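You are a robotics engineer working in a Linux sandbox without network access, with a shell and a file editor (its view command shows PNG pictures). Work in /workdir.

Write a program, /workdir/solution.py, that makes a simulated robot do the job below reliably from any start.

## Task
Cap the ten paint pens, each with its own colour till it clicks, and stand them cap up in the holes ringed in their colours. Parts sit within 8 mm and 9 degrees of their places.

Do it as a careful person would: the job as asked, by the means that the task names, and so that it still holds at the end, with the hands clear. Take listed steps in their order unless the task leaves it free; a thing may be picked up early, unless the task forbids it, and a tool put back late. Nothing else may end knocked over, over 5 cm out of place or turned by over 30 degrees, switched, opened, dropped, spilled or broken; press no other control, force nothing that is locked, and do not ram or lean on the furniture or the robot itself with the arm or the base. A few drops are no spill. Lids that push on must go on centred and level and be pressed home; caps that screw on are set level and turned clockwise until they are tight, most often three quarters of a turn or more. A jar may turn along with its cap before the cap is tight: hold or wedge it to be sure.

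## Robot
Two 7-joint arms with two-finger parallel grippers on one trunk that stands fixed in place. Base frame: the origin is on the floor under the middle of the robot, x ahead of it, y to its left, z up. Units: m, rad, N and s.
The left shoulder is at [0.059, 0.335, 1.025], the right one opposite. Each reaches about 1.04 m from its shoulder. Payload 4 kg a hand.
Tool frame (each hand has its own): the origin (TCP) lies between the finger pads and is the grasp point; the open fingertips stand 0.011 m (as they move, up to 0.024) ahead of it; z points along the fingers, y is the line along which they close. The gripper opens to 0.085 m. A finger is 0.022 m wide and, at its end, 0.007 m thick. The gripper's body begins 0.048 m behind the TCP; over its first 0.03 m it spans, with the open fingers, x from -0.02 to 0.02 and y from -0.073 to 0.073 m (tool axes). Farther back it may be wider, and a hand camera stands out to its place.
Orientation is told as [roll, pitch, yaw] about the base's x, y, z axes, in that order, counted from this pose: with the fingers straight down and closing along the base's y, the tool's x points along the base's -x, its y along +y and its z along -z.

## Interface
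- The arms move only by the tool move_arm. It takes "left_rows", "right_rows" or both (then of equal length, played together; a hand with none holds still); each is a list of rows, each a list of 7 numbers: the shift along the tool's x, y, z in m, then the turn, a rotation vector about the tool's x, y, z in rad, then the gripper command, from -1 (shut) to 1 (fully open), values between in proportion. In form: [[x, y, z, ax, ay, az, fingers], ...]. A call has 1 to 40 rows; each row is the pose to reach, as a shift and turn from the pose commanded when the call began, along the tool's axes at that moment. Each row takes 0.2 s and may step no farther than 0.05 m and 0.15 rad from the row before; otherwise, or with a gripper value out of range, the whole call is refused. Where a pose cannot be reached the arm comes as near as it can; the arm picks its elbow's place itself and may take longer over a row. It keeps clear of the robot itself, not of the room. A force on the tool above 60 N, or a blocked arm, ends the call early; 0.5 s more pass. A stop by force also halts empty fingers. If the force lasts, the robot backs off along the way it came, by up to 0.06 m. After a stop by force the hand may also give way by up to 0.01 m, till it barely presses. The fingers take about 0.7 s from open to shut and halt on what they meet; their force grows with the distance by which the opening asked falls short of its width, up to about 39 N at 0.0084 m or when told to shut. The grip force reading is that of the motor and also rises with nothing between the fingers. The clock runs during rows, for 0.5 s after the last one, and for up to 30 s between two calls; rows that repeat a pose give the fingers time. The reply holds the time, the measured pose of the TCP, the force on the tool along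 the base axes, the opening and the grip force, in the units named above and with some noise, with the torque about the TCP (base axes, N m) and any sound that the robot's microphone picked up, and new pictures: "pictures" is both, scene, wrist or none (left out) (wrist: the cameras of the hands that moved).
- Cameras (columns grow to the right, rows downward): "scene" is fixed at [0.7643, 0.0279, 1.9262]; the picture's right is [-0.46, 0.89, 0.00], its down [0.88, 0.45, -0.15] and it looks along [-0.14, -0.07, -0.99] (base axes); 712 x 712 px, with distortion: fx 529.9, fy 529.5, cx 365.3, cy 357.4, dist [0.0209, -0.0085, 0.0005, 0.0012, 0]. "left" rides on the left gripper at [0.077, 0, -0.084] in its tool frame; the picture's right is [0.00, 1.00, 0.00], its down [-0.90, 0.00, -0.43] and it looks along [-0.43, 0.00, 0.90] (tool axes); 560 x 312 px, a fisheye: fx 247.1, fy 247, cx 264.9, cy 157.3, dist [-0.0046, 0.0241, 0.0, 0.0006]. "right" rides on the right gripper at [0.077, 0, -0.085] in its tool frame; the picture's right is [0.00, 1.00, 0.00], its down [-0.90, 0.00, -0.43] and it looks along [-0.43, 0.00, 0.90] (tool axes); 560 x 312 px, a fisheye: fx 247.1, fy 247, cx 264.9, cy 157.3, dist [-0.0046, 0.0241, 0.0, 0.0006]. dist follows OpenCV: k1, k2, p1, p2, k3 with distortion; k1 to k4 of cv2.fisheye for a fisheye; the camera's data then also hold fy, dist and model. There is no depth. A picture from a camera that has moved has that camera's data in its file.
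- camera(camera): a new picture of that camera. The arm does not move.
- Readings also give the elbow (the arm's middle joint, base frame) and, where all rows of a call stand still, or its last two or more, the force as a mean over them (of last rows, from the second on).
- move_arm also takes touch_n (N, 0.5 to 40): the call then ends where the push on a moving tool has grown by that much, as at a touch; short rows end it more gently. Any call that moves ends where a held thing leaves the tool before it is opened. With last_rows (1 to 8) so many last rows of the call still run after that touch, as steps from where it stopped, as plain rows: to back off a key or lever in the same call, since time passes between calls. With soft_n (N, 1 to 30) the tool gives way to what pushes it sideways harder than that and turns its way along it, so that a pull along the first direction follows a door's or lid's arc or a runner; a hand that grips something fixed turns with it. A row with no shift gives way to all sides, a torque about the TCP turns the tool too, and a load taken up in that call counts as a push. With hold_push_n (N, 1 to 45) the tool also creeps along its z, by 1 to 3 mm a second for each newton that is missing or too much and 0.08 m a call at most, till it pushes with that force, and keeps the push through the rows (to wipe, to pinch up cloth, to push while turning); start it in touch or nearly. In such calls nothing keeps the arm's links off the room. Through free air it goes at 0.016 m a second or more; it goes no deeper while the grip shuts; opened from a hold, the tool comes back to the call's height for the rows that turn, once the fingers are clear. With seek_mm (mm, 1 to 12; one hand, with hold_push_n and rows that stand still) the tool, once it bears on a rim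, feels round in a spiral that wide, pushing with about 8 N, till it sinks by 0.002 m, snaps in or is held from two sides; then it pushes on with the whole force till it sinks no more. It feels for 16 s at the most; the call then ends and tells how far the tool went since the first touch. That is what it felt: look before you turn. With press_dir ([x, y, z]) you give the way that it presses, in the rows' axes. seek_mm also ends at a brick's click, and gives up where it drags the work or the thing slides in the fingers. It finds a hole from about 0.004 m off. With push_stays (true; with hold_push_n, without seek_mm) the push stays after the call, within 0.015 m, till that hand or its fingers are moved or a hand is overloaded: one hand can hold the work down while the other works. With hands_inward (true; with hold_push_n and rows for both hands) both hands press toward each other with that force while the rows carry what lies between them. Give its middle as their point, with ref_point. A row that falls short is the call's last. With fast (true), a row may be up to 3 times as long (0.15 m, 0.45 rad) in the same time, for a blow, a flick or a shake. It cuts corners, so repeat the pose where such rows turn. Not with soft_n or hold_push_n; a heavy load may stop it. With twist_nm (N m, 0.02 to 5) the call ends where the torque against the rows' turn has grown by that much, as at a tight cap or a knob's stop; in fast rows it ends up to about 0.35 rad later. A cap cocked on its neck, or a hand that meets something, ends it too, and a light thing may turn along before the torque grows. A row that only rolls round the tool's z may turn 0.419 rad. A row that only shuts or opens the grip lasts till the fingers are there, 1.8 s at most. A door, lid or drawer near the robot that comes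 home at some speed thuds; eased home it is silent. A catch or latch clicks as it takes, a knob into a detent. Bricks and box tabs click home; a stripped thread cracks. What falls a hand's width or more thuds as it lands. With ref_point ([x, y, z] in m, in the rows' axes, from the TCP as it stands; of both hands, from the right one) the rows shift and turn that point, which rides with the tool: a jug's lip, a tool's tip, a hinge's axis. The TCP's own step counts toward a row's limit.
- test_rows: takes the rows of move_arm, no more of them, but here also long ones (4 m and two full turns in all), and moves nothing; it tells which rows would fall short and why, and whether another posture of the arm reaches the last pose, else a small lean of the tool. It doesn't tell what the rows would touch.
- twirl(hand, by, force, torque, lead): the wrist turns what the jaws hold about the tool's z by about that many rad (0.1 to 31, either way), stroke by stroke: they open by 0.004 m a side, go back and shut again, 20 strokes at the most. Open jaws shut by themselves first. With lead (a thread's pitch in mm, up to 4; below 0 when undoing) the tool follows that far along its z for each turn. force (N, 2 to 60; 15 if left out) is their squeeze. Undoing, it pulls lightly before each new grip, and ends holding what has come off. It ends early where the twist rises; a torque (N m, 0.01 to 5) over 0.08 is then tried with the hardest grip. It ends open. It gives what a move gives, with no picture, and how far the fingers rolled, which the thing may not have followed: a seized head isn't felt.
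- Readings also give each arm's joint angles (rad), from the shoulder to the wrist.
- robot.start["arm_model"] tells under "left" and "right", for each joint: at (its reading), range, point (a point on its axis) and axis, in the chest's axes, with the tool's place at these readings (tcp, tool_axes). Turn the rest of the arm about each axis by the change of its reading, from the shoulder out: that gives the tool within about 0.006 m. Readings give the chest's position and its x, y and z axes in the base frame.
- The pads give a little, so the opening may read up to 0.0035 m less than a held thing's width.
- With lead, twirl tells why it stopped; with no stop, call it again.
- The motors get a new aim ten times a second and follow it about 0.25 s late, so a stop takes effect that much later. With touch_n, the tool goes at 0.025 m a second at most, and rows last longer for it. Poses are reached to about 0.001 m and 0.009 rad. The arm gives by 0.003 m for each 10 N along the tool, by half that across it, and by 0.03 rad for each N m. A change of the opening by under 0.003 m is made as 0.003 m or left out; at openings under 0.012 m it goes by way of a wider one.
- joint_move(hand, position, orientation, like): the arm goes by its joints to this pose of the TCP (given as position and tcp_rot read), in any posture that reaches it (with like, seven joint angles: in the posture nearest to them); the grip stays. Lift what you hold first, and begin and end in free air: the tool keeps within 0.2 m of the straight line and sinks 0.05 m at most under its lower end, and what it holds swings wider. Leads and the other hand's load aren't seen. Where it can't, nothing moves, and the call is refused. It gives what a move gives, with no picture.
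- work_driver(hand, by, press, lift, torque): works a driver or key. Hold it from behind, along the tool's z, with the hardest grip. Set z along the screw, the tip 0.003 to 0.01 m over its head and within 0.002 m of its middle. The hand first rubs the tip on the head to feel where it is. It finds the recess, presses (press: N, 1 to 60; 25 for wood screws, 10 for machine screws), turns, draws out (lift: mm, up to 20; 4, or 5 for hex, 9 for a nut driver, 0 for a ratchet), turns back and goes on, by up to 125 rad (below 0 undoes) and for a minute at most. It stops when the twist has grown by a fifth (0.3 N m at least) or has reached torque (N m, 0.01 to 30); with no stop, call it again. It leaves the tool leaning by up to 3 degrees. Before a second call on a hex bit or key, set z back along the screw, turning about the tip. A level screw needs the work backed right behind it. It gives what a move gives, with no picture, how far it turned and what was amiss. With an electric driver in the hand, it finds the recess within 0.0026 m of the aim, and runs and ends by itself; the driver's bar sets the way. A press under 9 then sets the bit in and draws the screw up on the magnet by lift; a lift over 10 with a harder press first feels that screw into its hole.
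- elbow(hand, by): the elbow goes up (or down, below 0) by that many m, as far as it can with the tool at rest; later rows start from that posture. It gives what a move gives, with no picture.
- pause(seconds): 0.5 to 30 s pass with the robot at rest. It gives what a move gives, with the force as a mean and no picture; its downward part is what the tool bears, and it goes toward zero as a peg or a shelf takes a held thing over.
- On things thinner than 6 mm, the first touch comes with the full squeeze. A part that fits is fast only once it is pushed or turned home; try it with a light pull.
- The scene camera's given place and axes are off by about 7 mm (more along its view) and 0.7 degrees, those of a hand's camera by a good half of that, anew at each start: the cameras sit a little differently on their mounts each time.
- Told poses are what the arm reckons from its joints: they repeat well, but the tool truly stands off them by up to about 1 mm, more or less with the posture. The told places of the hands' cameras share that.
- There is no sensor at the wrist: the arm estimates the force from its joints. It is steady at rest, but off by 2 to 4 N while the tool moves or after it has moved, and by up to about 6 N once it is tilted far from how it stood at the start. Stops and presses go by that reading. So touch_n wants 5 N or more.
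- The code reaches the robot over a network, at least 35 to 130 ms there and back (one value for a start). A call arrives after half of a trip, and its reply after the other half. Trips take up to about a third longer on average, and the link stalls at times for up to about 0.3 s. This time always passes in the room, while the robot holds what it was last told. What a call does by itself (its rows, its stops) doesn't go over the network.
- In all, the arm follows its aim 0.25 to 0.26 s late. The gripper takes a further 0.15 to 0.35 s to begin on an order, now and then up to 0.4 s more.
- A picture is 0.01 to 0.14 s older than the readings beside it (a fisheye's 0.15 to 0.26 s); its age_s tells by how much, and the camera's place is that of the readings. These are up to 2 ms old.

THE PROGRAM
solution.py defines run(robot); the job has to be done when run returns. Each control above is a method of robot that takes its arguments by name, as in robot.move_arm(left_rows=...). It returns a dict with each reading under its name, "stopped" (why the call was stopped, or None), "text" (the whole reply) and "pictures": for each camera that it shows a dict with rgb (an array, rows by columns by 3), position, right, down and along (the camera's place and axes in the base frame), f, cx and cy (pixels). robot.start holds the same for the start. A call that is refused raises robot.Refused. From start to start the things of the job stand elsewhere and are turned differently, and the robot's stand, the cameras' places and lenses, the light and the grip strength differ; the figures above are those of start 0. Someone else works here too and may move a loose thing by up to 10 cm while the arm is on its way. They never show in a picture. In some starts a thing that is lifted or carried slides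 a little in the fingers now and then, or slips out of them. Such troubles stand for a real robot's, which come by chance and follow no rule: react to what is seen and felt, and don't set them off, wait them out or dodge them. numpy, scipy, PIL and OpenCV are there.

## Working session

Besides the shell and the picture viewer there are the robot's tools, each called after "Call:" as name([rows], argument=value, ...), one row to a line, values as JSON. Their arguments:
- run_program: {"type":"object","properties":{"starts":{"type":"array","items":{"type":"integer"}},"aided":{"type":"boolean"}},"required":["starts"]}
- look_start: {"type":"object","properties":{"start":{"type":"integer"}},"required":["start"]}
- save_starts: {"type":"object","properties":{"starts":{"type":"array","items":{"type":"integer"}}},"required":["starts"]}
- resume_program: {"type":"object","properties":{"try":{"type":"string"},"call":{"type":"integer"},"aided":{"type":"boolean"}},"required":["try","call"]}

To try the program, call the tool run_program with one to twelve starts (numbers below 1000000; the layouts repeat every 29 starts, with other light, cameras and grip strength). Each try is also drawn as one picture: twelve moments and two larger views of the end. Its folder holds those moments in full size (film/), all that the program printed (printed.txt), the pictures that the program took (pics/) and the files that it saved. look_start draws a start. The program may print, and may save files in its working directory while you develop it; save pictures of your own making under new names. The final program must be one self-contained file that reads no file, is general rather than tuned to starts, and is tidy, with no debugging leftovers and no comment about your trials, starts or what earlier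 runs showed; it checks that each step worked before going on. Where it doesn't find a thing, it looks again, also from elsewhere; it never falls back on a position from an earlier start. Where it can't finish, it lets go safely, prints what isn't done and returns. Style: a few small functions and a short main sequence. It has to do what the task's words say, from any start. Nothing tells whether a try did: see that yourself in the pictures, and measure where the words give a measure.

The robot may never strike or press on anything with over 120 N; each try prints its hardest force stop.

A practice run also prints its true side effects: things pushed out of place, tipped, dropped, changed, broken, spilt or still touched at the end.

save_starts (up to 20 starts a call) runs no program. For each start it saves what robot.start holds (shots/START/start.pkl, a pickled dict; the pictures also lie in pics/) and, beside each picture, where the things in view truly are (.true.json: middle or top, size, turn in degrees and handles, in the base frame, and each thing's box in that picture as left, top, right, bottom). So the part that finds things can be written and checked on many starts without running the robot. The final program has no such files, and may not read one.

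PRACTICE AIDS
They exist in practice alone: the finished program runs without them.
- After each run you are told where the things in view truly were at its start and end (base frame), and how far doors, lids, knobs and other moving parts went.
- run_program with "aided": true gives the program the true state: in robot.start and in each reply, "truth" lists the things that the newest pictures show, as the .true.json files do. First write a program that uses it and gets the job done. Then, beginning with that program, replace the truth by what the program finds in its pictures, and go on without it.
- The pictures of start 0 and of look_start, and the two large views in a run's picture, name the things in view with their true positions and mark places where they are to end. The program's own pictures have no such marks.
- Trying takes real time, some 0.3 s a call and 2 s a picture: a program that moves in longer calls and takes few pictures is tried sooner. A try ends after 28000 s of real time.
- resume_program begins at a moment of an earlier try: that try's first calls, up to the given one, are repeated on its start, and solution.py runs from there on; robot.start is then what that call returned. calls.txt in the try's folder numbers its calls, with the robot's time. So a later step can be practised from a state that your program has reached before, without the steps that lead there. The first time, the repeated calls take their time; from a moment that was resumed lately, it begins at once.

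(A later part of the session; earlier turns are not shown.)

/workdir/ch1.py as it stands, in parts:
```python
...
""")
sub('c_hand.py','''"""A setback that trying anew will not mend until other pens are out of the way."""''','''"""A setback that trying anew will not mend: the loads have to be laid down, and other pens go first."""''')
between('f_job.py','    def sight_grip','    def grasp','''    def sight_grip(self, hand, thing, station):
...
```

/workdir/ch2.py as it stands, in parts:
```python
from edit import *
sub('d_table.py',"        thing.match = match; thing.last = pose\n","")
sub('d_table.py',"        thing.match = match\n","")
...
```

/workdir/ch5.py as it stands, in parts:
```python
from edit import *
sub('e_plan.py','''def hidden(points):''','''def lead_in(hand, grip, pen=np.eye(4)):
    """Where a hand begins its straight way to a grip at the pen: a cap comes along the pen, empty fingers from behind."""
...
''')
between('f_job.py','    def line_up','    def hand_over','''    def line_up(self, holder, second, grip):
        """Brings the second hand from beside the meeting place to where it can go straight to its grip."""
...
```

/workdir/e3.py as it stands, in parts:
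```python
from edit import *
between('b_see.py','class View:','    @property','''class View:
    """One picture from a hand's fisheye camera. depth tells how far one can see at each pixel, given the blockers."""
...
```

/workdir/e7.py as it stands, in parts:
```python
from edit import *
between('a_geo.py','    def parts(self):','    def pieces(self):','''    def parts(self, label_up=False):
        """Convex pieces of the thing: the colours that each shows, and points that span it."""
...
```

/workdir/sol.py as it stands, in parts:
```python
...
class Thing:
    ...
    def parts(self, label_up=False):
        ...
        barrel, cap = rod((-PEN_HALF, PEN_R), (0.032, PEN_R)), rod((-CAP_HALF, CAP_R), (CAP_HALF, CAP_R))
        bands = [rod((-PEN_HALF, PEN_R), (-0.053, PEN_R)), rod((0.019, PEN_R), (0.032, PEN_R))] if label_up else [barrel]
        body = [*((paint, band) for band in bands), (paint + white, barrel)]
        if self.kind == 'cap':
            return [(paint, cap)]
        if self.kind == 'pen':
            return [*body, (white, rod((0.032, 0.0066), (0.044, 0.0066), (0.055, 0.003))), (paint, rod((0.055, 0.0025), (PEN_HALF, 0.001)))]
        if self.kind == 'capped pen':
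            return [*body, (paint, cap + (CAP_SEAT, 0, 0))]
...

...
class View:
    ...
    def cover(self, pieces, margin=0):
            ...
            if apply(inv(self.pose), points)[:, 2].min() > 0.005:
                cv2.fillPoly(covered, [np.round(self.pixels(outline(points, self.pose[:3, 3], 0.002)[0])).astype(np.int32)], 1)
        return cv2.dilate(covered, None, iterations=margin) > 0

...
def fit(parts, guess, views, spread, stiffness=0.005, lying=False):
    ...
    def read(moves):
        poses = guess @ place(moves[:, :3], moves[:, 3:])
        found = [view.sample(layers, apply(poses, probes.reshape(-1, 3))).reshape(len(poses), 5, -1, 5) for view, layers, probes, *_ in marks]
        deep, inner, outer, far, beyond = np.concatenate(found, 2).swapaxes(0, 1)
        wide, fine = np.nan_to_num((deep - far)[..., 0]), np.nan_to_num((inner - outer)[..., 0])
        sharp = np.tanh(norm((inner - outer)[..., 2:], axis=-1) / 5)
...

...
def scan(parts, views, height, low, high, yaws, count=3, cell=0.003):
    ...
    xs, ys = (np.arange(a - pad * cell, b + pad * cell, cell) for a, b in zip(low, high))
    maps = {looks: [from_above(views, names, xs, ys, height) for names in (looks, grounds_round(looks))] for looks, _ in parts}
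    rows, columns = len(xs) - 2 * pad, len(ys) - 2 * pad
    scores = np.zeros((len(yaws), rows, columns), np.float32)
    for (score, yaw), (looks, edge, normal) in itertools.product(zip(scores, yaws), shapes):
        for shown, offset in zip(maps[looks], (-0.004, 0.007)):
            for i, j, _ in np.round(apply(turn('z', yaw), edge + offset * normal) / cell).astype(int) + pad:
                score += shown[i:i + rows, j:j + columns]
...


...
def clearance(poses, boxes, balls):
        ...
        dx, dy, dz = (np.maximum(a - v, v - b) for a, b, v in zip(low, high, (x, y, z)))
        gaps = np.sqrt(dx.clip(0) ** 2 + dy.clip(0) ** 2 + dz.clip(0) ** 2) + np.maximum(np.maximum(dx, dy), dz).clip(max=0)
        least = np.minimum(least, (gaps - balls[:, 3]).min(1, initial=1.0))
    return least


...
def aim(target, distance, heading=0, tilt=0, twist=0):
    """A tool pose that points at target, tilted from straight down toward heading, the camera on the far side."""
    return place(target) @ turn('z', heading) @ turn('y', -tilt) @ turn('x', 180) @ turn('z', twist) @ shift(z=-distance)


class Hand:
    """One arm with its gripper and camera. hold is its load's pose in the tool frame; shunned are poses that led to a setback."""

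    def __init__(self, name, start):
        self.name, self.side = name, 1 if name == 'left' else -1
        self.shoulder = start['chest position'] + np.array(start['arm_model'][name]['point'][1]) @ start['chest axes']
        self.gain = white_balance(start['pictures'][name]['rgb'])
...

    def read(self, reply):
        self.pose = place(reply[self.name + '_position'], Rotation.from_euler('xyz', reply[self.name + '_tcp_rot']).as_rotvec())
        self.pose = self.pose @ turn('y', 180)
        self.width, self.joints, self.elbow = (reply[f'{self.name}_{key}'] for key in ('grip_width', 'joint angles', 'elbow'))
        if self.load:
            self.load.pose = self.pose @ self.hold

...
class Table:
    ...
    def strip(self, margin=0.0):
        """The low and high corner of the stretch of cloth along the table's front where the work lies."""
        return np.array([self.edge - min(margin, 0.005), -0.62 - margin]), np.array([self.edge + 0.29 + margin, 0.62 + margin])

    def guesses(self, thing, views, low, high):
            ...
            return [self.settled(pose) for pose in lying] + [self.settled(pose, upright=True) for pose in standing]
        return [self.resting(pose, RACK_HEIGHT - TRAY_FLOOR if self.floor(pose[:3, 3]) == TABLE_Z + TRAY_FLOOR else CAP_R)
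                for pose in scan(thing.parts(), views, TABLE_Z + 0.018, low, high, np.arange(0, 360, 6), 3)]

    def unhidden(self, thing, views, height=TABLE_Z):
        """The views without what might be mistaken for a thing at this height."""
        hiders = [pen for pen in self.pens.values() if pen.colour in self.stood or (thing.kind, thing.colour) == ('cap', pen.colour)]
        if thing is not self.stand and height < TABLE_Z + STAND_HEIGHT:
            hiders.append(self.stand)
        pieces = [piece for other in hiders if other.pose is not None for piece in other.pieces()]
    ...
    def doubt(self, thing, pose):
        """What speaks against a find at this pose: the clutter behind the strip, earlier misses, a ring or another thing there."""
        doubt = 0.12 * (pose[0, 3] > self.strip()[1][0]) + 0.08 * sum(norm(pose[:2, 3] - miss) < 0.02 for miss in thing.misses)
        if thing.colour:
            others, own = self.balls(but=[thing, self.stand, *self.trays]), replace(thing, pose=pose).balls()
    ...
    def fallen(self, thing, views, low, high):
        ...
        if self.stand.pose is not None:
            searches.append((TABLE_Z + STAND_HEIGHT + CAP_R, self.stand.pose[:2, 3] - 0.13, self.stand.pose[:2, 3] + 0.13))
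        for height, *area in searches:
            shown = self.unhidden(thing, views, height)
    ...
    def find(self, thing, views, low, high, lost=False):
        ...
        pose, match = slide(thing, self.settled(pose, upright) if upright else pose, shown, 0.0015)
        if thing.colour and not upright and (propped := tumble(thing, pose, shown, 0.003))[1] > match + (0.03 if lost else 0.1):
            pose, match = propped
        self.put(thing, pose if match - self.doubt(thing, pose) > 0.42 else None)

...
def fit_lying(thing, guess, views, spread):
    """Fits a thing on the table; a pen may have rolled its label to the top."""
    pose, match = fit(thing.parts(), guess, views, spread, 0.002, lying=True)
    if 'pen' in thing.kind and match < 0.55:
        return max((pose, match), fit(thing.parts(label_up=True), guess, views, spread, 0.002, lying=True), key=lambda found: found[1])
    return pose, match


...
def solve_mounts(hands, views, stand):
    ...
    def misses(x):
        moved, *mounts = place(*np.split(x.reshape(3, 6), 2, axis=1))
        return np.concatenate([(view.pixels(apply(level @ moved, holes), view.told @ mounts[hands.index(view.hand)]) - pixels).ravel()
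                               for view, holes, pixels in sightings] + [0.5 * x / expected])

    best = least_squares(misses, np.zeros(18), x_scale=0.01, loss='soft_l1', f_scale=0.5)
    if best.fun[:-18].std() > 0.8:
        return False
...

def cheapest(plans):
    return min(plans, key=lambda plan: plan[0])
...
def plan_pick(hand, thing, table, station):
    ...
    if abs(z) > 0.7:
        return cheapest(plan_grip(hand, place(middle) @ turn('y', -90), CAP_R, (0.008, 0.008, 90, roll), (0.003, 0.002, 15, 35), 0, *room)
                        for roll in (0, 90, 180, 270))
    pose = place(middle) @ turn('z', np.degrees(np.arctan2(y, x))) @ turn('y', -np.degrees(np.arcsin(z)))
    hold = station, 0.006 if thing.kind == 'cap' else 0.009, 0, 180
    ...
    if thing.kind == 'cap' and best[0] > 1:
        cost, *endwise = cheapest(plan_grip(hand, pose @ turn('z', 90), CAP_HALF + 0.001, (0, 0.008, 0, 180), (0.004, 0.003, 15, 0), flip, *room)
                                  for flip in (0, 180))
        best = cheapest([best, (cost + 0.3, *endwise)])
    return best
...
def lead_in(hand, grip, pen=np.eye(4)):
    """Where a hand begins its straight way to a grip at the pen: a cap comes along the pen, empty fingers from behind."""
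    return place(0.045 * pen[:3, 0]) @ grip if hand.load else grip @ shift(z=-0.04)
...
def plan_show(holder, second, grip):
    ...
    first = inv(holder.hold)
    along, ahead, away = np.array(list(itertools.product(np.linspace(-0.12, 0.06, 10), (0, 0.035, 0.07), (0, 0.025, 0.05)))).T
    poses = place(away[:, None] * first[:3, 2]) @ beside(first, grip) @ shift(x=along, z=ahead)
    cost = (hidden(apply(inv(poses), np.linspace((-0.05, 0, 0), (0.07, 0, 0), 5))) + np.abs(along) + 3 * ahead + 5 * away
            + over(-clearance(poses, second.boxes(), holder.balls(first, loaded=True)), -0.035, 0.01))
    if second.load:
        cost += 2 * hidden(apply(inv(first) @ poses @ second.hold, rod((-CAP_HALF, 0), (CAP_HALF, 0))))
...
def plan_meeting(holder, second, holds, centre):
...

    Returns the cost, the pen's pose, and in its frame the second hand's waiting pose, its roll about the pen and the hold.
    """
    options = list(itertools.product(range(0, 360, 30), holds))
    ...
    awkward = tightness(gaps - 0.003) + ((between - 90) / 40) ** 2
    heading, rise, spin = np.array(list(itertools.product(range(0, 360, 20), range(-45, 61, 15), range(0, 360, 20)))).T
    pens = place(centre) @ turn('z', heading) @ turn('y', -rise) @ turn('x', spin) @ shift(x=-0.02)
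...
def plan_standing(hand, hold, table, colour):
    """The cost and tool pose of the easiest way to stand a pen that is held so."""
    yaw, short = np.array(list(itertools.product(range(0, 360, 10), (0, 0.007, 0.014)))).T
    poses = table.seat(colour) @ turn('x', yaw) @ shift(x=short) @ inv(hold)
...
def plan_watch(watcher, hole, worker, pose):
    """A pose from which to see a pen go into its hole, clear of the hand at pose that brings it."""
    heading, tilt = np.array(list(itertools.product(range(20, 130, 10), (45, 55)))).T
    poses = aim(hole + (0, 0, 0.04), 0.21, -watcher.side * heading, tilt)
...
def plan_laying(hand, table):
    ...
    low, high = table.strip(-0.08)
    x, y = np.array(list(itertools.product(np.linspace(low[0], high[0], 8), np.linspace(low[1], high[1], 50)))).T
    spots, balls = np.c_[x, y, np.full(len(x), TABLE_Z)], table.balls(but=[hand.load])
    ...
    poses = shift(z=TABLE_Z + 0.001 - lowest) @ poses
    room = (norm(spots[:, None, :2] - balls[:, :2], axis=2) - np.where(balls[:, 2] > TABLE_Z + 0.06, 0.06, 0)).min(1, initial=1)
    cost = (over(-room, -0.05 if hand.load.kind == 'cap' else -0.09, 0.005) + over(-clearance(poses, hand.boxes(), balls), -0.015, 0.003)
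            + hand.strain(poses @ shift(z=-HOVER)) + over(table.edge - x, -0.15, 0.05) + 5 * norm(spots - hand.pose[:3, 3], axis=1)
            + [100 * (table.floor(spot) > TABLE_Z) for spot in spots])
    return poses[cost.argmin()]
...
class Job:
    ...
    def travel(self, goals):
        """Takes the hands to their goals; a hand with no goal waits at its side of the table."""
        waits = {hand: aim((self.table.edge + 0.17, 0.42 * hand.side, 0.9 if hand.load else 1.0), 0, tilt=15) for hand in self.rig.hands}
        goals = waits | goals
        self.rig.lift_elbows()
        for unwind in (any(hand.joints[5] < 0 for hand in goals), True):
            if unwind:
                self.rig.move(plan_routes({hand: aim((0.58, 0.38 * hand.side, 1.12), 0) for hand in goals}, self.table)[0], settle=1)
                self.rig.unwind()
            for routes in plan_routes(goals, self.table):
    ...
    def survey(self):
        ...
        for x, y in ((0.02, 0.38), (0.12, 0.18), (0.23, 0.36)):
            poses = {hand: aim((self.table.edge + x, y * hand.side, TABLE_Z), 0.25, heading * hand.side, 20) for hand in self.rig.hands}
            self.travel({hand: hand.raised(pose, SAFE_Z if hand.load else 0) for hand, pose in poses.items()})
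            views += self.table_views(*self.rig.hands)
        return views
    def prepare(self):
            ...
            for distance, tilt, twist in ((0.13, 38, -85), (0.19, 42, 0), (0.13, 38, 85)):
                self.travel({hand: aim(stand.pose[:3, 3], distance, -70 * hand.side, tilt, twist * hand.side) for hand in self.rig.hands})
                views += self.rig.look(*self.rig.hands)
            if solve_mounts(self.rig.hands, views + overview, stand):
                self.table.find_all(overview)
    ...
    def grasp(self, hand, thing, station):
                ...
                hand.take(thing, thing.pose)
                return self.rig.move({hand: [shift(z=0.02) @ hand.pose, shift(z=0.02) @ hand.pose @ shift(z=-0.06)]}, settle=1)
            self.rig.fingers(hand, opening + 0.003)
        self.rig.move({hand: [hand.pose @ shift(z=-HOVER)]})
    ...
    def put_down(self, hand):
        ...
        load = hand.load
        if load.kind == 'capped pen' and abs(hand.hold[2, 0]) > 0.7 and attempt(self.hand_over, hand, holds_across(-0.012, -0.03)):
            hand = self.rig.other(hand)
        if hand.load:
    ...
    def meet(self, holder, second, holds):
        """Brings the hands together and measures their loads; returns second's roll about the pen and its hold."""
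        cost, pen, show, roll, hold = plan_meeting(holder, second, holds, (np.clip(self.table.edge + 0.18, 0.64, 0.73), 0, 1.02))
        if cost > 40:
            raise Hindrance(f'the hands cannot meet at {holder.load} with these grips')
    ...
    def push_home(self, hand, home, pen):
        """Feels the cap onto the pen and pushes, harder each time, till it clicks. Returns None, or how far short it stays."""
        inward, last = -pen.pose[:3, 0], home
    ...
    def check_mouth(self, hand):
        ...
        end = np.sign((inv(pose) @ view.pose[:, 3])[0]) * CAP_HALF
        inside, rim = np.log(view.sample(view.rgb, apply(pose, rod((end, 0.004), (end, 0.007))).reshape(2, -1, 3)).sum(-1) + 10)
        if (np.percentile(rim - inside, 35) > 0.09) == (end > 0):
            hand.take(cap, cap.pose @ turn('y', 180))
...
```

```bash
cd /workdir && cat > ch6.py <<'E'
from edit import *
sub('a_geo.py', """        bands = [rod((-PEN_HALF, PEN_R), (-0.053, PEN_R)), rod((0.019, PEN_R), (0.032, PEN_R))] if label_up else [barrel]
        body = [*((paint, band) for band in bands), (paint + white, barrel)]
""", """        ends = [rod((-PEN_HALF, PEN_R), (-0.053, PEN_R)), rod((0.019, PEN_R), (0.032, PEN_R))]
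        body = [*((paint, band) for band in (ends if label_up else [barrel])), (paint + white, barrel)]
""")
sub('a_geo.py', """            return [*body, (white, rod((0.032, 0.0066), (0.044, 0.0066), (0.055, 0.003))), (paint, rod((0.055, 0.0025), (PEN_HALF, 0.001)))]
""", """            neck, nib = rod((0.032, 0.0066), (0.044, 0.0066), (0.055, 0.003)), rod((0.055, 0.0025), (PEN_HALF, 0.001))
            return [*body, (white, neck), (paint, nib)]
""")
sub('b_see.py', """                cv2.fillPoly(covered, [np.round(self.pixels(outline(points, self.pose[:3, 3], 0.002)[0])).astype(np.int32)], 1)
""", """                edge = self.pixels(outline(points, self.pose[:3, 3], 0.002)[0])
                cv2.fillPoly(covered, [np.round(edge).astype(np.int32)], 1)
""")
sub('b_see.py', """.reshape(len(poses), 5, -1, 5) for view, layers, probes, *_ in marks]
""", """.reshape(len(poses), 5, -1, 5)
                 for view, layers, probes, *_ in marks]
""")
sub('b_see.py', """for names in (looks, grounds_round(looks))] for looks, _ in parts}
""", """for names in (looks, grounds_round(looks))]
            for looks, _ in parts}
""")
sub('b_see.py', "for shown, offset in zip(maps[looks], (-0.004, 0.007)):", "for shown, outward in zip(maps[looks], (-0.004, 0.007)):")
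sub('b_see.py', "edge + offset * normal", "edge + outward * normal")
sub('c_hand.py', """        gaps = np.sqrt(dx.clip(0) ** 2 + dy.clip(0) ** 2 + dz.clip(0) ** 2) + np.maximum(np.maximum(dx, dy), dz).clip(max=0)
""", """        outside = np.sqrt(dx.clip(0) ** 2 + dy.clip(0) ** 2 + dz.clip(0) ** 2)
        gaps = outside + np.maximum(np.maximum(dx, dy), dz).clip(max=0)
""")
sub('c_hand.py', """    return place(target) @ turn('z', heading) @ turn('y', -tilt) @ turn('x', 180) @ turn('z', twist) @ shift(z=-distance)
""", """    pointing = place(target) @ turn('z', heading) @ turn('y', -tilt) @ turn('x', 180)
    return pointing @ turn('z', twist) @ shift(z=-distance)
""")
sub('c_hand.py', '''    """One arm with its gripper and camera. hold is its load's pose in the tool frame; shunned are poses that led to a setback."""
''', '''    """One arm with its gripper and camera.

    hold is its load's pose in the tool frame; shunned are poses that led to a setback.
    """
''')
between('c_hand.py', "        self.pose = place(reply[self.name + '_position']", "        if self.load:\n            self.load.pose", """        position, angles, self.width, self.joints, self.elbow = (
            reply[f'{self.name}_{key}'] for key in ('position', 'tcp_rot', 'grip_width', 'joint angles', 'elbow'))
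        self.pose = place(position, Rotation.from_euler('xyz', angles).as_rotvec()) @ turn('y', 180)
""")
sub('d_table.py', """        return np.array([self.edge - min(margin, 0.005), -0.62 - margin]), np.array([self.edge + 0.29 + margin, 0.62 + margin])
""", """        front, back, side = self.edge - min(margin, 0.005), self.edge + 0.29 + margin, 0.62 + margin
        return np.array([front, -side]), np.array([back, side])
""")
between('d_table.py', "        return [self.resting(pose, RACK_HEIGHT - TRAY_FLOOR", "\n    def unhidden", """        poses = scan(thing.parts(), views, TABLE_Z + 0.018, low, high, np.arange(0, 360, 6), 3)
        in_tray = [self.floor(pose[:3, 3]) == TABLE_Z + TRAY_FLOOR for pose in poses]
        return list(map(self.resting, poses, np.where(in_tray, RACK_HEIGHT - TRAY_FLOOR, CAP_R)))
""")
sub('d_table.py', """        hiders = [pen for pen in self.pens.values() if pen.colour in self.stood or (thing.kind, thing.colour) == ('cap', pen.colour)]
""", """        hiders = [pen for pen in self.pens.values()
                  if pen.colour in self.stood or (thing.kind, thing.colour) == ('cap', pen.colour)]
""")
sub('d_table.py', '''"""What speaks against a find at this pose: the clutter behind the strip, earlier misses, a ring or another thing there."""''',
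 '''"""What speaks against a find at this pose: clutter behind the strip, a miss there, a ring or another thing."""''')
sub('d_table.py', """        doubt = 0.12 * (pose[0, 3] > self.strip()[1][0]) + 0.08 * sum(norm(pose[:2, 3] - miss) < 0.02 for miss in thing.misses)
""", """        misses = sum(norm(pose[:2, 3] - miss) < 0.02 for miss in thing.misses)
        doubt = 0.12 * (pose[0, 3] > self.strip()[1][0]) + 0.08 * misses
""")
sub('d_table.py', """            searches.append((TABLE_Z + STAND_HEIGHT + CAP_R, self.stand.pose[:2, 3] - 0.13, self.stand.pose[:2, 3] + 0.13))
""", """            middle = self.stand.pose[:2, 3]
            searches.append((TABLE_Z + STAND_HEIGHT + CAP_R, middle - 0.13, middle + 0.13))
""")
sub('d_table.py', """        if thing.colour and not upright and (propped := tumble(thing, pose, shown, 0.003))[1] > match + (0.03 if lost else 0.1):
            pose, match = propped
""", """        if thing.colour and not upright:
            propped = tumble(thing, pose, shown, 0.003)
            if propped[1] > match + (0.03 if lost else 0.1):
                pose, match = propped
""")
sub('d_table.py', """    pose, match = fit(thing.parts(), guess, views, spread, 0.002, lying=True)
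    if 'pen' in thing.kind and match < 0.55:
        return max((pose, match), fit(thing.parts(label_up=True), guess, views, spread, 0.002, lying=True), key=lambda found: found[1])
    return pose, match
""", """    finds = [fit(thing.parts(), guess, views, spread, 0.002, lying=True)]
    if 'pen' in thing.kind and finds[0][1] < 0.55:
        finds.append(fit(thing.parts(label_up=True), guess, views, spread, 0.002, lying=True))
    return max(finds, key=lambda find: find[1])
""")
between('d_table.py', "        return np.concatenate([(view.pixels(apply(level @ moved", "\n    best = least_squares", """        errors = [view.pixels(apply(level @ moved, holes), view.told @ mounts[hands.index(view.hand)]) - pixels
                  for view, holes, pixels in sightings]
        return np.r_[np.vstack(errors).ravel(), 0.5 * x / expected]
""")
between('e_plan.py', "        return cheapest(plan_grip(hand, place(middle) @ turn('y', -90)", "    pose = place(middle) @ turn('z', np.deg", """        pose, spread = place(middle) @ turn('y', -90), (0.003, 0.002, 15, 35)
        return cheapest(plan_grip(hand, pose, CAP_R, (0.008, 0.008, 90, roll), spread, 0, *room)
                        for roll in (0, 90, 180, 270))
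""")
between('e_plan.py', "        cost, *endwise = cheapest(", "        best = cheapest([best, (cost + 0.3", """        pose, hold, spread = pose @ turn('z', 90), (0, 0.008, 0, 180), (0.004, 0.003, 15, 0)
        cost, *endwise = cheapest(plan_grip(hand, pose, CAP_HALF + 0.001, hold, spread, flip, *room)
                                  for flip in (0, 180))
""")
sub('e_plan.py', '''"""Where a hand begins its straight way to a grip at the pen: a cap comes along the pen, empty fingers from behind."""''',
 '''"""Where a hand begins its straight way to a grip: a cap comes along the pen, empty fingers from behind."""''')
# one helper for every grid of options
sub('e_plan.py', "def cheapest(plans):", '''def combinations(*options):
    """For each list of options, its value in every combination of them all."""
    return np.array(list(itertools.product(*options))).T


def cheapest(plans):''')
sub('e_plan.py', "np.array(list(itertools.product(np.linspace(-0.12, 0.06, 10), (0, 0.035, 0.07), (0, 0.025, 0.05)))).T", "combinations(np.linspace(-0.12, 0.06, 10), (0, 0.035, 0.07), (0, 0.025, 0.05))")
sub('e_plan.py', "np.array(list(itertools.product(range(0, 360, 20), range(-45, 61, 15), range(0, 360, 20)))).T", "combinations(range(0, 360, 20), range(-45, 61, 15), range(0, 360, 20))")
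sub('e_plan.py', "np.array(list(itertools.product(range(0, 360, 10), (0, 0.007, 0.014)))).T", "combinations(range(0, 360, 10), (0, 0.007, 0.014))")
sub('e_plan.py', "np.array(list(itertools.product(range(20, 130, 10), (45, 55)))).T", "combinations(range(20, 130, 10), (45, 55))")
sub('e_plan.py', "np.array(list(itertools.product(np.linspace(low[0], high[0], 8), np.linspace(low[1], high[1], 50)))).T", "combinations(np.linspace(low[0], high[0], 8), np.linspace(low[1], high[1], 50))")
sub('e_plan.py', """    cost = (hidden(apply(inv(poses), np.linspace((-0.05, 0, 0), (0.07, 0, 0), 5))) + np.abs(along) + 3 * ahead + 5 * away
""", """    cost = (hidden(apply(inv(poses), np.linspace((-0.05, 0, 0), (0.07, 0, 0), 5)))
            + np.abs(along) + 3 * ahead + 5 * away
""")
sub('e_plan.py', "    Returns the cost, the pen's pose, and in its frame the second hand's waiting pose, its roll about the pen and the hold.\n",
 "    Returns the cost, the pen's pose, and in its frame the second hand's waiting pose, roll about the pen and hold.\n")
between('e_plan.py', "    room = (norm(spots[:, None, :2]", "            + [100 * (table.floor", """    tall = balls[:, 2] > TABLE_Z + 0.06
    room = (norm(spots[:, None, :2] - balls[:, :2], axis=2) - 0.06 * tall).min(1, initial=1)
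    cost = (over(-room, -0.05 if hand.load.kind == 'cap' else -0.09, 0.005)
            + over(-clearance(poses, hand.boxes(), balls), -0.015, 0.003) + hand.strain(poses @ shift(z=-HOVER))
            + over(table.edge - x, -0.15, 0.05) + 5 * norm(spots - hand.pose[:3, 3], axis=1)
""")
sub('f_job.py', "0, tilt=15) for hand in self.rig.hands}\n", "0, tilt=15)\n                 for hand in self.rig.hands}\n")
sub('f_job.py', """                self.rig.move(plan_routes({hand: aim((0.58, 0.38 * hand.side, 1.12), 0) for hand in goals}, self.table)[0], settle=1)
""", """                rests = {hand: aim((0.58, 0.38 * hand.side, 1.12), 0) for hand in goals}
                self.rig.move(plan_routes(rests, self.table)[0], settle=1)
""")
sub('f_job.py', "heading * hand.side, 20) for hand in self.rig.hands}\n", "heading * hand.side, 20)\n                     for hand in self.rig.hands}\n")
sub('f_job.py', "twist * hand.side) for hand in self.rig.hands})\n", "twist * hand.side)\n                             for hand in self.rig.hands})\n")
sub('f_job.py', """                return self.rig.move({hand: [shift(z=0.02) @ hand.pose, shift(z=0.02) @ hand.pose @ shift(z=-0.06)]}, settle=1)
""", """                lifted = shift(z=0.02) @ hand.pose
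                return self.rig.move({hand: [lifted, lifted @ shift(z=-0.06)]}, settle=1)
""")
sub('f_job.py', """        if load.kind == 'capped pen' and abs(hand.hold[2, 0]) > 0.7 and attempt(self.hand_over, hand, holds_across(-0.012, -0.03)):
""", """        by_end = load.kind == 'capped pen' and abs(hand.hold[2, 0]) > 0.7
        if by_end and attempt(self.hand_over, hand, holds_across(-0.012, -0.03)):
""")
sub('f_job.py', """        cost, pen, show, roll, hold = plan_meeting(holder, second, holds, (np.clip(self.table.edge + 0.18, 0.64, 0.73), 0, 1.02))
""", """        centre = np.clip(self.table.edge + 0.18, 0.64, 0.73), 0, 1.02
        cost, pen, show, roll, hold = plan_meeting(holder, second, holds, centre)
""")
sub('f_job.py', '''"""Feels the cap onto the pen and pushes, harder each time, till it clicks. Returns None, or how far short it stays."""''',
 '''"""Feels the cap onto the pen and pushes ever harder till it clicks; returns None, or how far short it stays."""''')
sub('f_job.py', """        inside, rim = np.log(view.sample(view.rgb, apply(pose, rod((end, 0.004), (end, 0.007))).reshape(2, -1, 3)).sum(-1) + 10)
""", """        rings = apply(pose, rod((end, 0.004), (end, 0.007))).reshape(2, -1, 3)
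        inside, rim = np.log(view.sample(view.rgb, rings).sum(-1) + 10)
""")
sub('f_job.py', "  # the thinner barrel is between the fingers, so the cap is at the other end", "  # it has the thinner barrel, so the cap is at the other end")
E
python3 ch6.py && bash mk.sh && awk 'length>120{print FILENAME":"FNR":"length": "$0}' src/*.py; grep -n "combinations\|\.match\|\.last\b" dbg.py mock.py | head; wc -l sol.py; (OMP_NUM_THREADS=1 python3 mock.py 1 2>&1 | tail -4) & (OMP_NUM_THREADS=1 python3 mock.py 2 2>&1 | tail -4); wait
```

```text
1398 sol.py
All ten pens are capped and stand in their holes.
All ten pens are capped and stand in their holes.
```

```bash
cd /workdir && cp -r src src_v6 && cp sol.py solution.py && python3 -c "import solution" && grep -n "truth\|open(\|pickle\|dbg" solution.py; md5sum solution.py
```

```text
8c25a570cca3a5346c91295da3b21be1  solution.py
```

Call:
run_program(starts=[100,101,102,103,104,105,106,107], aided=false)

```text
start 100: the program ran to its end; ended at 797 s after 513 calls; force stops 0; side effects: none; picture: runs/018_start100/film.png
truly, at the start (base frame, m): pen stand middle [0.627, 0.112, 0.781], turned -79.0 degrees; red paint pen middle [0.573, 0.355, 0.781], turned -90.0 degrees; orange paint pen middle [0.599, -0.131, 0.781], turned -97.0 degrees; yellow paint pen middle [0.573, 0.423, 0.781], turned -90.0 degrees; green paint pen middle [0.573, 0.287, 0.781], turned -90.0 degrees; teal paint pen middle [0.591, -0.199, 0.781], turned -97.0 degrees; blue paint pen middle [0.595, -0.165, 0.781], turned -97.0 degrees; purple paint pen middle [0.573, 0.389, 0.781], turned -90.0 degrees; pink paint pen middle [0.603, -0.098, 0.781], turned -97.0 degrees; brown paint pen middle [0.587, -0.233, 0.781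], turned -97.0 degrees; black paint pen middle [0.573, 0.321, 0.781], turned -90.0 degrees; red pen cap middle [0.507, -0.261, 0.774], turned -7.0 degrees; orange pen cap middle [0.612, -0.312, 0.786], turned -97.0 degrees; yellow pen cap middle [0.468, 0.329, 0.768], turned -11.0 degrees; green pen cap middle [0.585, -0.272, 0.786], turned -97.0 degrees; teal pen cap middle [0.684, 0.289, 0.768], turned 144.0 degrees
truly, at the end (base frame, m): pen stand middle [0.627, 0.112, 0.781], turned -79.0 degrees; red paint pen middle [0.634, 0.194, 0.834], turned -179.0 degrees; orange paint pen middle [0.643, 0.149, 0.834], turned -156.0 degrees; yellow paint pen middle [0.653, 0.106, 0.834], turned -112.0 degrees; green paint pen middle [0.662, 0.061, 0.834], turned -158.0 degrees; teal paint pen middle [0.67, 0.016, 0.834], turned 12.0 degrees; blue paint pen middle [0.584, 0.209, 0.834], turned 3.0 degrees; purple paint pen middle [0.593, 0.164, 0.834], turned -150.0 degrees; pink paint pen middle [0.602, 0.118, 0.834], turned 24.0 degrees; brown paint pen middle [0.613, 0.073, 0.834], turned -157.0 degrees; black paint pen middle [0.62, 0.029, 0.834], turned -12.0 degrees; red pen cap middle [0.634, 0.194, 0.885], turned 103.0 degrees; orange pen cap middle [0.643, 0.149, 0.885], turned -98.0 degrees; yellow pen cap middle [0.653, 0.106, 0.885], turned 101.0 degrees; green pen cap middle [0.662, 0.061, 0.885], turned -80.0 degrees; teal pen cap middle [0.67, 0.016, 0.885], turned 125.0 degrees
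All ten pens are capped and stand in their holes.

start 101: the program ran to its end; ended at 794 s after 496 calls; force stops 0; side effects: none; picture: runs/018_start101/film.png
truly, at the start (base frame, m): pen stand middle [0.692, 0.037, 0.781], turned -58.0 degrees; red paint pen middle [0.673, 0.305, 0.781], turned -90.0 degrees; orange paint pen middle [0.688, -0.19, 0.781], turned -92.0 degrees; yellow paint pen middle [0.673, 0.373, 0.781], turned -90.0 degrees; green paint pen middle [0.673, 0.237, 0.781], turned -90.0 degrees; teal paint pen middle [0.686, -0.258, 0.781], turned -92.0 degrees; blue paint pen middle [0.687, -0.224, 0.781], turned -92.0 degrees; purple paint pen middle [0.673, 0.339, 0.781], turned -90.0 degrees; pink paint pen middle [0.689, -0.156, 0.781], turned -92.0 degrees; brown paint pen middle [0.685, -0.292, 0.781], turned -92.0 degrees; black paint pen middle [0.673, 0.271, 0.781], turned -90.0 degrees; red pen cap middle [0.578, -0.23, 0.768], turned -4.0 degrees; orange pen cap middle [0.751, -0.372, 0.774], turned 40.0 degrees; yellow pen cap middle [0.637, 0.41, 0.774], turned 73.0 degrees; green pen cap middle [0.718, -0.333, 0.774], turned -15.0 degrees; teal pen cap middle [0.675, 0.449, 0.774], turned -7.0 degrees
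truly, at the end (base frame, m): pen stand middle [0.692, 0.037, 0.781], turned -58.0 degrees; red paint pen middle [0.667, 0.118, 0.834], turned -152.0 degrees; orange paint pen middle [0.693, 0.078, 0.834], turned -140.0 degrees; yellow paint pen middle [0.718, 0.041, 0.834], turned -152.0 degrees; green paint pen middle [0.742, 0.001, 0.834], turned -150.0 degrees; teal paint pen middle [0.766, -0.039, 0.834], turned -7.0 degrees; blue paint pen middle [0.616, 0.112, 0.834], turned 34.0 degrees; purple paint pen middle [0.643, 0.074, 0.834], turned -136.0 degrees; pink paint pen middle [0.667, 0.035, 0.834], turned -12.0 degrees; brown paint pen middle [0.69, -0.004, 0.834], turned -139.0 degrees; black paint pen middle [0.716, -0.044, 0.834], turned -6.0 degrees; red pen cap middle [0.667, 0.118, 0.885], turned -65.0 degrees; orange pen cap middle [0.693, 0.078, 0.885], turned 119.0 degrees; yellow pen cap middle [0.718, 0.041, 0.885], turned 87.0 degrees; green pen cap middle [0.742, 0.001, 0.885], turned -60.0 degrees; teal pen cap middle [0.766, -0.039, 0.885], turned -98.0 degrees
All ten pens are capped and stand in their holes.

start 102: the program ran to its end; ended at 860 s after 537 calls; force stops 0; side effects: none; picture: runs/018_start102/film.png
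truly, at the start (base frame, m): pen stand middle [0.706, 0.062, 0.783], turned 156.0 degrees; red paint pen middle [0.673, 0.305, 0.781], turned -90.0 degrees; orange paint pen middle [0.673, -0.171, 0.781], turned -90.0 degrees; yellow paint pen middle [0.673, 0.373, 0.781], turned -90.0 degrees; green paint pen middle [0.673, 0.237, 0.781], turned -90.0 degrees; teal paint pen middle [0.673, -0.239, 0.781], turned -90.0 degrees; blue paint pen middle [0.673, -0.205, 0.781], turned -90.0 degrees; purple paint pen middle [0.673, 0.339, 0.781], turned -90.0 degrees; pink paint pen middle [0.673, -0.137, 0.781], turned -90.0 degrees; brown paint pen middle [0.673, -0.273, 0.781], turned -90.0 degrees; black paint pen middle [0.673, 0.271, 0.781], turned -90.0 degrees; red pen cap middle [0.635, -0.359, 0.786], turned 118.0 degrees; orange pen cap middle [0.746, -0.342, 0.774], turned -25.0 degrees; yellow pen cap middle [0.568, 0.25, 0.768], turned 14.0 degrees; green pen cap middle [0.563, -0.314, 0.768], turned -138.0 degrees; teal pen cap middle [0.57, 0.294, 0.768], turned 179.0 degrees
truly, at the end (base frame, m): pen stand middle [0.706, 0.062, 0.783], turned 156.0 degrees; red paint pen middle [0.77, 0.009, 0.836], turned -157.0 degrees; orange paint pen middle [0.728, 0.026, 0.836], turned -114.0 degrees; yellow paint pen middle [0.686, 0.046, 0.835], turned -104.0 degrees; green paint pen middle [0.643, 0.064, 0.835], turned -127.0 degrees; teal paint pen middle [0.602, 0.083, 0.834], turned 20.0 degrees; blue paint pen middle [0.809, 0.042, 0.837], turned -40.0 degrees; purple paint pen middle [0.767, 0.059, 0.836], turned -159.0 degrees; pink paint pen middle [0.724, 0.079, 0.836], turned 6.0 degrees; brown paint pen middle [0.683, 0.096, 0.835], turned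 -115.0 degrees; black paint pen middle [0.642, 0.117, 0.835], turned 18.0 degrees; red pen cap middle [0.77, 0.009, 0.887], turned 142.0 degrees; orange pen cap middle [0.728, 0.026, 0.887], turned -47.0 degrees; yellow pen cap middle [0.686, 0.046, 0.886], turned 55.0 degrees; green pen cap middle [0.642, 0.064, 0.885], turned -35.0 degrees; teal pen cap middle [0.601, 0.083, 0.885], turned 71.0 degrees
All ten pens are capped and stand in their holes.

start 103: the program ran to its end; ended at 868 s after 539 calls; force stops 0; side effects: none; picture: runs/018_start103/film.png
truly, at the start (base frame, m): pen stand middle [0.692, -0.047, 0.781], turned -168.0 degrees; red paint pen middle [0.676, 0.232, 0.781], turned -85.0 degrees; orange paint pen middle [0.673, -0.221, 0.781], turned -90.0 degrees; yellow paint pen middle [0.67, 0.299, 0.781], turned -85.0 degrees; green paint pen middle [0.682, 0.164, 0.781], turned -85.0 degrees; teal paint pen middle [0.673, -0.289, 0.781], turned -90.0 degrees; blue paint pen middle [0.673, -0.255, 0.781], turned -90.0 degrees; purple paint pen middle [0.673, 0.266, 0.781], turned -85.0 degrees; pink paint pen middle [0.673, -0.187, 0.781], turned -90.0 degrees; brown paint pen middle [0.673, -0.323, 0.781], turned -90.0 degrees; black paint pen middle [0.679, 0.198, 0.781], turned -85.0 degrees; red pen cap middle [0.566, -0.315, 0.768], turned -2.0 degrees; orange pen cap middle [0.608, -0.412, 0.786], turned 44.0 degrees; yellow pen cap middle [0.793, 0.476, 0.768], turned -97.0 degrees; green pen cap middle [0.776, -0.424, 0.768], turned 176.0 degrees; teal pen cap middle [0.627, 0.331, 0.774], turned -18.0 degrees
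truly, at the end (base frame, m): pen stand middle [0.692, -0.047, 0.781], turned -168.0 degrees; red paint pen middle [0.777, -0.054, 0.835], turned -159.0 degrees; orange paint pen middle [0.73, -0.063, 0.835], turned -122.0 degrees; yellow paint pen middle [0.687, -0.073, 0.834], turned -72.0 degrees; green paint pen middle [0.641, -0.082, 0.834], turned -137.0 degrees; teal paint pen middle [0.596, -0.092, 0.834], turned 5.0 degrees; blue paint pen middle [0.789, -0.003, 0.835], turned -26.0 degrees; purple paint pen middle [0.744, -0.013, 0.835], turned 178.0 degrees; pink paint pen middle [0.698, -0.023, 0.835], turned -29.0 degrees; brown paint pen middle [0.652, -0.033, 0.834], turned -108.0 degrees; black paint pen middle [0.609, -0.042, 0.834], turned -37.0 degrees; red pen cap middle [0.777, -0.054, 0.886], turned -178.0 degrees; orange pen cap middle [0.73, -0.063, 0.885], turned 94.0 degrees; yellow pen cap middle [0.686, -0.073, 0.885], turned -149.0 degrees; green pen cap middle [0.641, -0.082, 0.885], turned -27.0 degrees; teal pen cap middle [0.596, -0.092, 0.885], turned 93.0 degrees
Setback: the teal cap was missed
All ten pens are capped and stand in their holes.

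start 104: the program ran to its end; ended at 832 s after 547 calls; force stops 0; side effects: none; picture: runs/018_start104/film.png
truly, at the start (base frame, m): pen stand middle [0.726, 0.051, 0.781], turned 176.0 degrees; red paint pen middle [0.739, 0.289, 0.781], turned -98.0 degrees; orange paint pen middle [0.704, -0.215, 0.781], turned -89.0 degrees; yellow paint pen middle [0.749, 0.356, 0.781], turned -98.0 degrees; green paint pen middle [0.729, 0.221, 0.781], turned -98.0 degrees; teal paint pen middle [0.705, -0.283, 0.781], turned -89.0 degrees; blue paint pen middle [0.705, -0.249, 0.781], turned -89.0 degrees; purple paint pen middle [0.744, 0.322, 0.781], turned -98.0 degrees; pink paint pen middle [0.703, -0.181, 0.781], turned -89.0 degrees; brown paint pen middle [0.706, -0.317, 0.781], turned -89.0 degrees; black paint pen middle [0.734, 0.255, 0.781], turned -98.0 degrees; red pen cap middle [0.696, -0.436, 0.768], turned -91.0 degrees; orange pen cap middle [0.734, -0.357, 0.774], turned 7.0 degrees; yellow pen cap middle [0.616, 0.286, 0.768], turned -18.0 degrees; green pen cap middle [0.686, -0.352, 0.774], turned 166.0 degrees; teal pen cap middle [0.78, 0.401, 0.774], turned -19.0 degrees
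truly, at the end (base frame, m): pen stand middle [0.726, 0.051, 0.781], turned 176.0 degrees; red paint pen middle [0.806, 0.022, 0.834], turned -150.0 degrees; orange paint pen middle [0.76, 0.025, 0.834], turned -152.0 degrees; yellow paint pen middle [0.714, 0.029, 0.834], turned -135.0 degrees; green paint pen middle [0.668, 0.032, 0.834], turned -123.0 degrees; teal paint pen middle [0.621, 0.035, 0.834], turned 8.0 degrees; blue paint pen middle [0.831, 0.066, 0.834], turned -11.0 degrees; purple paint pen middle [0.784, 0.07, 0.834], turned -178.0 degrees; pink paint pen middle [0.739, 0.073, 0.834], turned -23.0 degrees; brown paint pen middle [0.694, 0.075, 0.834], turned -68.0 degrees; black paint pen middle [0.646, 0.08, 0.834], turned -122.0 degrees; red pen cap middle [0.806, 0.022, 0.885], turned 133.0 degrees; orange pen cap middle [0.76, 0.025, 0.885], turned 91.0 degrees; yellow pen cap middle [0.714, 0.029, 0.885], turned -75.0 degrees; green pen cap middle [0.668, 0.032, 0.885], turned 41.0 degrees; teal pen cap middle [0.622, 0.035, 0.885], turned -102.0 degrees
Setback: the purple cap did not click; it stopped 25 mm short
All ten pens are capped and stand in their holes.

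start 105: the program ran to its end; ended at 782 s after 502 calls; force stops 0; side effects: none; picture: runs/018_start105/film.png
truly, at the start (base frame, m): pen stand middle [0.639, -0.036, 0.781], turned 58.0 degrees; red paint pen middle [0.651, 0.215, 0.781], turned -87.0 degrees; orange paint pen middle [0.642, -0.301, 0.781], turned -100.0 degrees; yellow paint pen middle [0.648, 0.283, 0.781], turned -87.0 degrees; green paint pen middle [0.655, 0.147, 0.781], turned -87.0 degrees; teal paint pen middle [0.631, -0.368, 0.781], turned -100.0 degrees; blue paint pen middle [0.636, -0.334, 0.781], turned -100.0 degrees; purple paint pen middle [0.65, 0.249, 0.781], turned -87.0 degrees; pink paint pen middle [0.648, -0.267, 0.781], turned -100.0 degrees; brown paint pen middle [0.625, -0.401, 0.781], turned -100.0 degrees; black paint pen middle [0.653, 0.181, 0.781], turned -87.0 degrees; red pen cap middle [0.684, -0.453, 0.786], turned 75.0 degrees; orange pen cap middle [0.537, -0.205, 0.768], turned -71.0 degrees; yellow pen cap middle [0.708, 0.365, 0.774], turned -110.0 degrees; green pen cap middle [0.62, -0.483, 0.774], turned 60.0 degrees; teal pen cap middle [0.584, 0.319, 0.786], turned -87.0 degrees
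truly, at the end (base frame, m): pen stand middle [0.639, -0.036, 0.781], turned 58.0 degrees; red paint pen middle [0.578, -0.093, 0.834], turned -93.0 degrees; orange paint pen middle [0.602, -0.053, 0.834], turned -96.0 degrees; yellow paint pen middle [0.626, -0.014, 0.834], turned -43.0 degrees; green paint pen middle [0.65, 0.026, 0.834], turned -110.0 degrees; teal paint pen middle [0.675, 0.063, 0.834], turned -35.0 degrees; blue paint pen middle [0.605, -0.135, 0.834], turned -53.0 degrees; purple paint pen middle [0.628, -0.097, 0.834], turned -105.0 degrees; pink paint pen middle [0.654, -0.057, 0.834], turned 5.0 degrees; brown paint pen middle [0.678, -0.018, 0.834], turned 3.0 degrees; black paint pen middle [0.701, 0.021, 0.834], turned -28.0 degrees; red pen cap middle [0.578, -0.093, 0.885], turned 173.0 degrees; orange pen cap middle [0.602, -0.053, 0.885], turned 138.0 degrees; yellow pen cap middle [0.626, -0.014, 0.885], turned 61.0 degrees; green pen cap middle [0.65, 0.026, 0.885], turned 171.0 degrees; teal pen cap middle [0.675, 0.063, 0.885], turned -92.0 degrees
All ten pens are capped and stand in their holes.

start 106: the program ran to its end; ended at 837 s after 532 calls; force stops 0; side effects: none; picture: runs/018_start106/film.png
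truly, at the start (base frame, m): pen stand middle [0.717, 0.0, 0.781], turned -78.0 degrees; red paint pen middle [0.656, 0.272, 0.781], turned -88.0 degrees; orange paint pen middle [0.693, -0.221, 0.781], turned -90.0 degrees; yellow paint pen middle [0.654, 0.339, 0.781], turned -88.0 degrees; green paint pen middle [0.659, 0.204, 0.781], turned -88.0 degrees; teal paint pen middle [0.693, -0.289, 0.781], turned -90.0 degrees; blue paint pen middle [0.693, -0.255, 0.781], turned -90.0 degrees; purple paint pen middle [0.655, 0.305, 0.781], turned -88.0 degrees; pink paint pen middle [0.693, -0.187, 0.781], turned -90.0 degrees; brown paint pen middle [0.693, -0.323, 0.781], turned -90.0 degrees; black paint pen middle [0.658, 0.238, 0.781], turned -88.0 degrees; red pen cap middle [0.577, -0.353, 0.768], turned 37.0 degrees; orange pen cap middle [0.772, -0.352, 0.786], turned -80.0 degrees; yellow pen cap middle [0.72, 0.419, 0.774], turned -38.0 degrees; green pen cap middle [0.696, -0.407, 0.774], turned -107.0 degrees; teal pen cap middle [0.577, 0.405, 0.774], turned 8.0 degrees
truly, at the end (base frame, m): pen stand middle [0.717, 0.0, 0.781], turned -78.0 degrees; red paint pen middle [0.723, 0.084, 0.834], turned -170.0 degrees; orange paint pen middle [0.732, 0.038, 0.834], turned -118.0 degrees; yellow paint pen middle [0.742, -0.007, 0.834], turned -114.0 degrees; green paint pen middle [0.752, -0.052, 0.834], turned -127.0 degrees; teal paint pen middle [0.762, -0.096, 0.834], turned -4.0 degrees; blue paint pen middle [0.672, 0.096, 0.834], turned 7.0 degrees; purple paint pen middle [0.682, 0.05, 0.834], turned -155.0 degrees; pink paint pen middle [0.692, 0.005, 0.834], turned -7.0 degrees; brown paint pen middle [0.703, -0.039, 0.834], turned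 -5.0 degrees; black paint pen middle [0.711, -0.084, 0.834], turned -94.0 degrees; red pen cap middle [0.723, 0.084, 0.885], turned 99.0 degrees; orange pen cap middle [0.732, 0.038, 0.885], turned -39.0 degrees; yellow pen cap middle [0.742, -0.007, 0.885], turned -76.0 degrees; green pen cap middle [0.752, -0.052, 0.885], turned -23.0 degrees; teal pen cap middle [0.762, -0.096, 0.885], turned 97.0 degrees
Setback: the black cap did not click; it stopped 32 mm short
Setback: the brown cap did not click; it stopped 29 mm short
All ten pens are capped and stand in their holes.

start 107: the program ran to its end; ended at 895 s after 575 calls; force stops 0; side effects: none; picture: runs/018_start107/film.png
truly, at the start (base frame, m): pen stand middle [0.58, -0.061, 0.781], turned -97.0 degrees; red paint pen middle [0.573, 0.205, 0.781], turned -90.0 degrees; orange paint pen middle [0.573, -0.271, 0.781], turned -90.0 degrees; yellow paint pen middle [0.573, 0.273, 0.781], turned -90.0 degrees; green paint pen middle [0.573, 0.137, 0.781], turned -90.0 degrees; teal paint pen middle [0.573, -0.339, 0.781], turned -90.0 degrees; blue paint pen middle [0.573, -0.305, 0.781], turned -90.0 degrees; purple paint pen middle [0.573, 0.239, 0.781], turned -90.0 degrees; pink paint pen middle [0.573, -0.237, 0.781], turned -90.0 degrees; brown paint pen middle [0.573, -0.373, 0.781], turned -90.0 degrees; black paint pen middle [0.573, 0.171, 0.781], turned -90.0 degrees; red pen cap middle [0.65, -0.485, 0.768], turned -93.0 degrees; orange pen cap middle [0.533, -0.461, 0.774], turned -97.0 degrees; yellow pen cap middle [0.475, 0.183, 0.768], turned 1.0 degrees; green pen cap middle [0.675, -0.277, 0.768], turned 179.0 degrees; teal pen cap middle [0.679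, 0.153, 0.768], turned 1.0 degrees
truly, at the end (base frame, m): pen stand middle [0.58, -0.061, 0.781], turned -97.0 degrees; red paint pen middle [0.614, 0.016, 0.834], turned -156.0 degrees; orange paint pen middle [0.608, -0.03, 0.834], turned -148.0 degrees; yellow paint pen middle [0.602, -0.075, 0.834], turned -46.0 degrees; green paint pen middle [0.595, -0.122, 0.834], turned -169.0 degrees; teal paint pen middle [0.59, -0.167, 0.834], turned -27.0 degrees; blue paint pen middle [0.571, 0.045, 0.834], turned 33.0 degrees; purple paint pen middle [0.564, -0.001, 0.834], turned -154.0 degrees; pink paint pen middle [0.559, -0.046, 0.834], turned 4.0 degrees; brown paint pen middle [0.553, -0.092, 0.834], turned -127.0 degrees; black paint pen middle [0.547, -0.138, 0.834], turned -59.0 degrees; red pen cap middle [0.614, 0.016, 0.885], turned 146.0 degrees; orange pen cap middle [0.608, -0.03, 0.885], turned -30.0 degrees; yellow pen cap middle [0.602, -0.075, 0.885], turned 83.0 degrees; green pen cap middle [0.595, -0.122, 0.885], turned -78.0 degrees; teal pen cap middle [0.59, -0.167, 0.885], turned -174.0 degrees
All ten pens are capped and stand in their holes.
```

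```bash
cd /workdir && ls runs/018_start100 runs/018_start100/film && python3 -c "
from PIL import Image
import glob
for f in sorted(glob.glob('runs/018_start100/film/*'))[-4:]: print(f, Image.open(f).size)
print(Image.open('runs/018_start100/film.png').size)"
```

```text
runs/018_start100:
calls.txt
film
film.png
pics
printed.txt
solution.py

runs/018_start100/film:
00_0s.png
01_26s.png
02_87s.png
03_114s.png
04_151s.png
05_195s.png
06_259s.png
07_324s.png
08_401s.png
09_506s.png
10_663s.png
11_797s.png
runs/018_start100/film/08_401s.png (640, 400)
runs/018_start100/film/09_506s.png (640, 400)
runs/018_start100/film/10_663s.png (640, 400)
runs/018_start100/film/11_797s.png (640, 400)
(1280, 1000)
```

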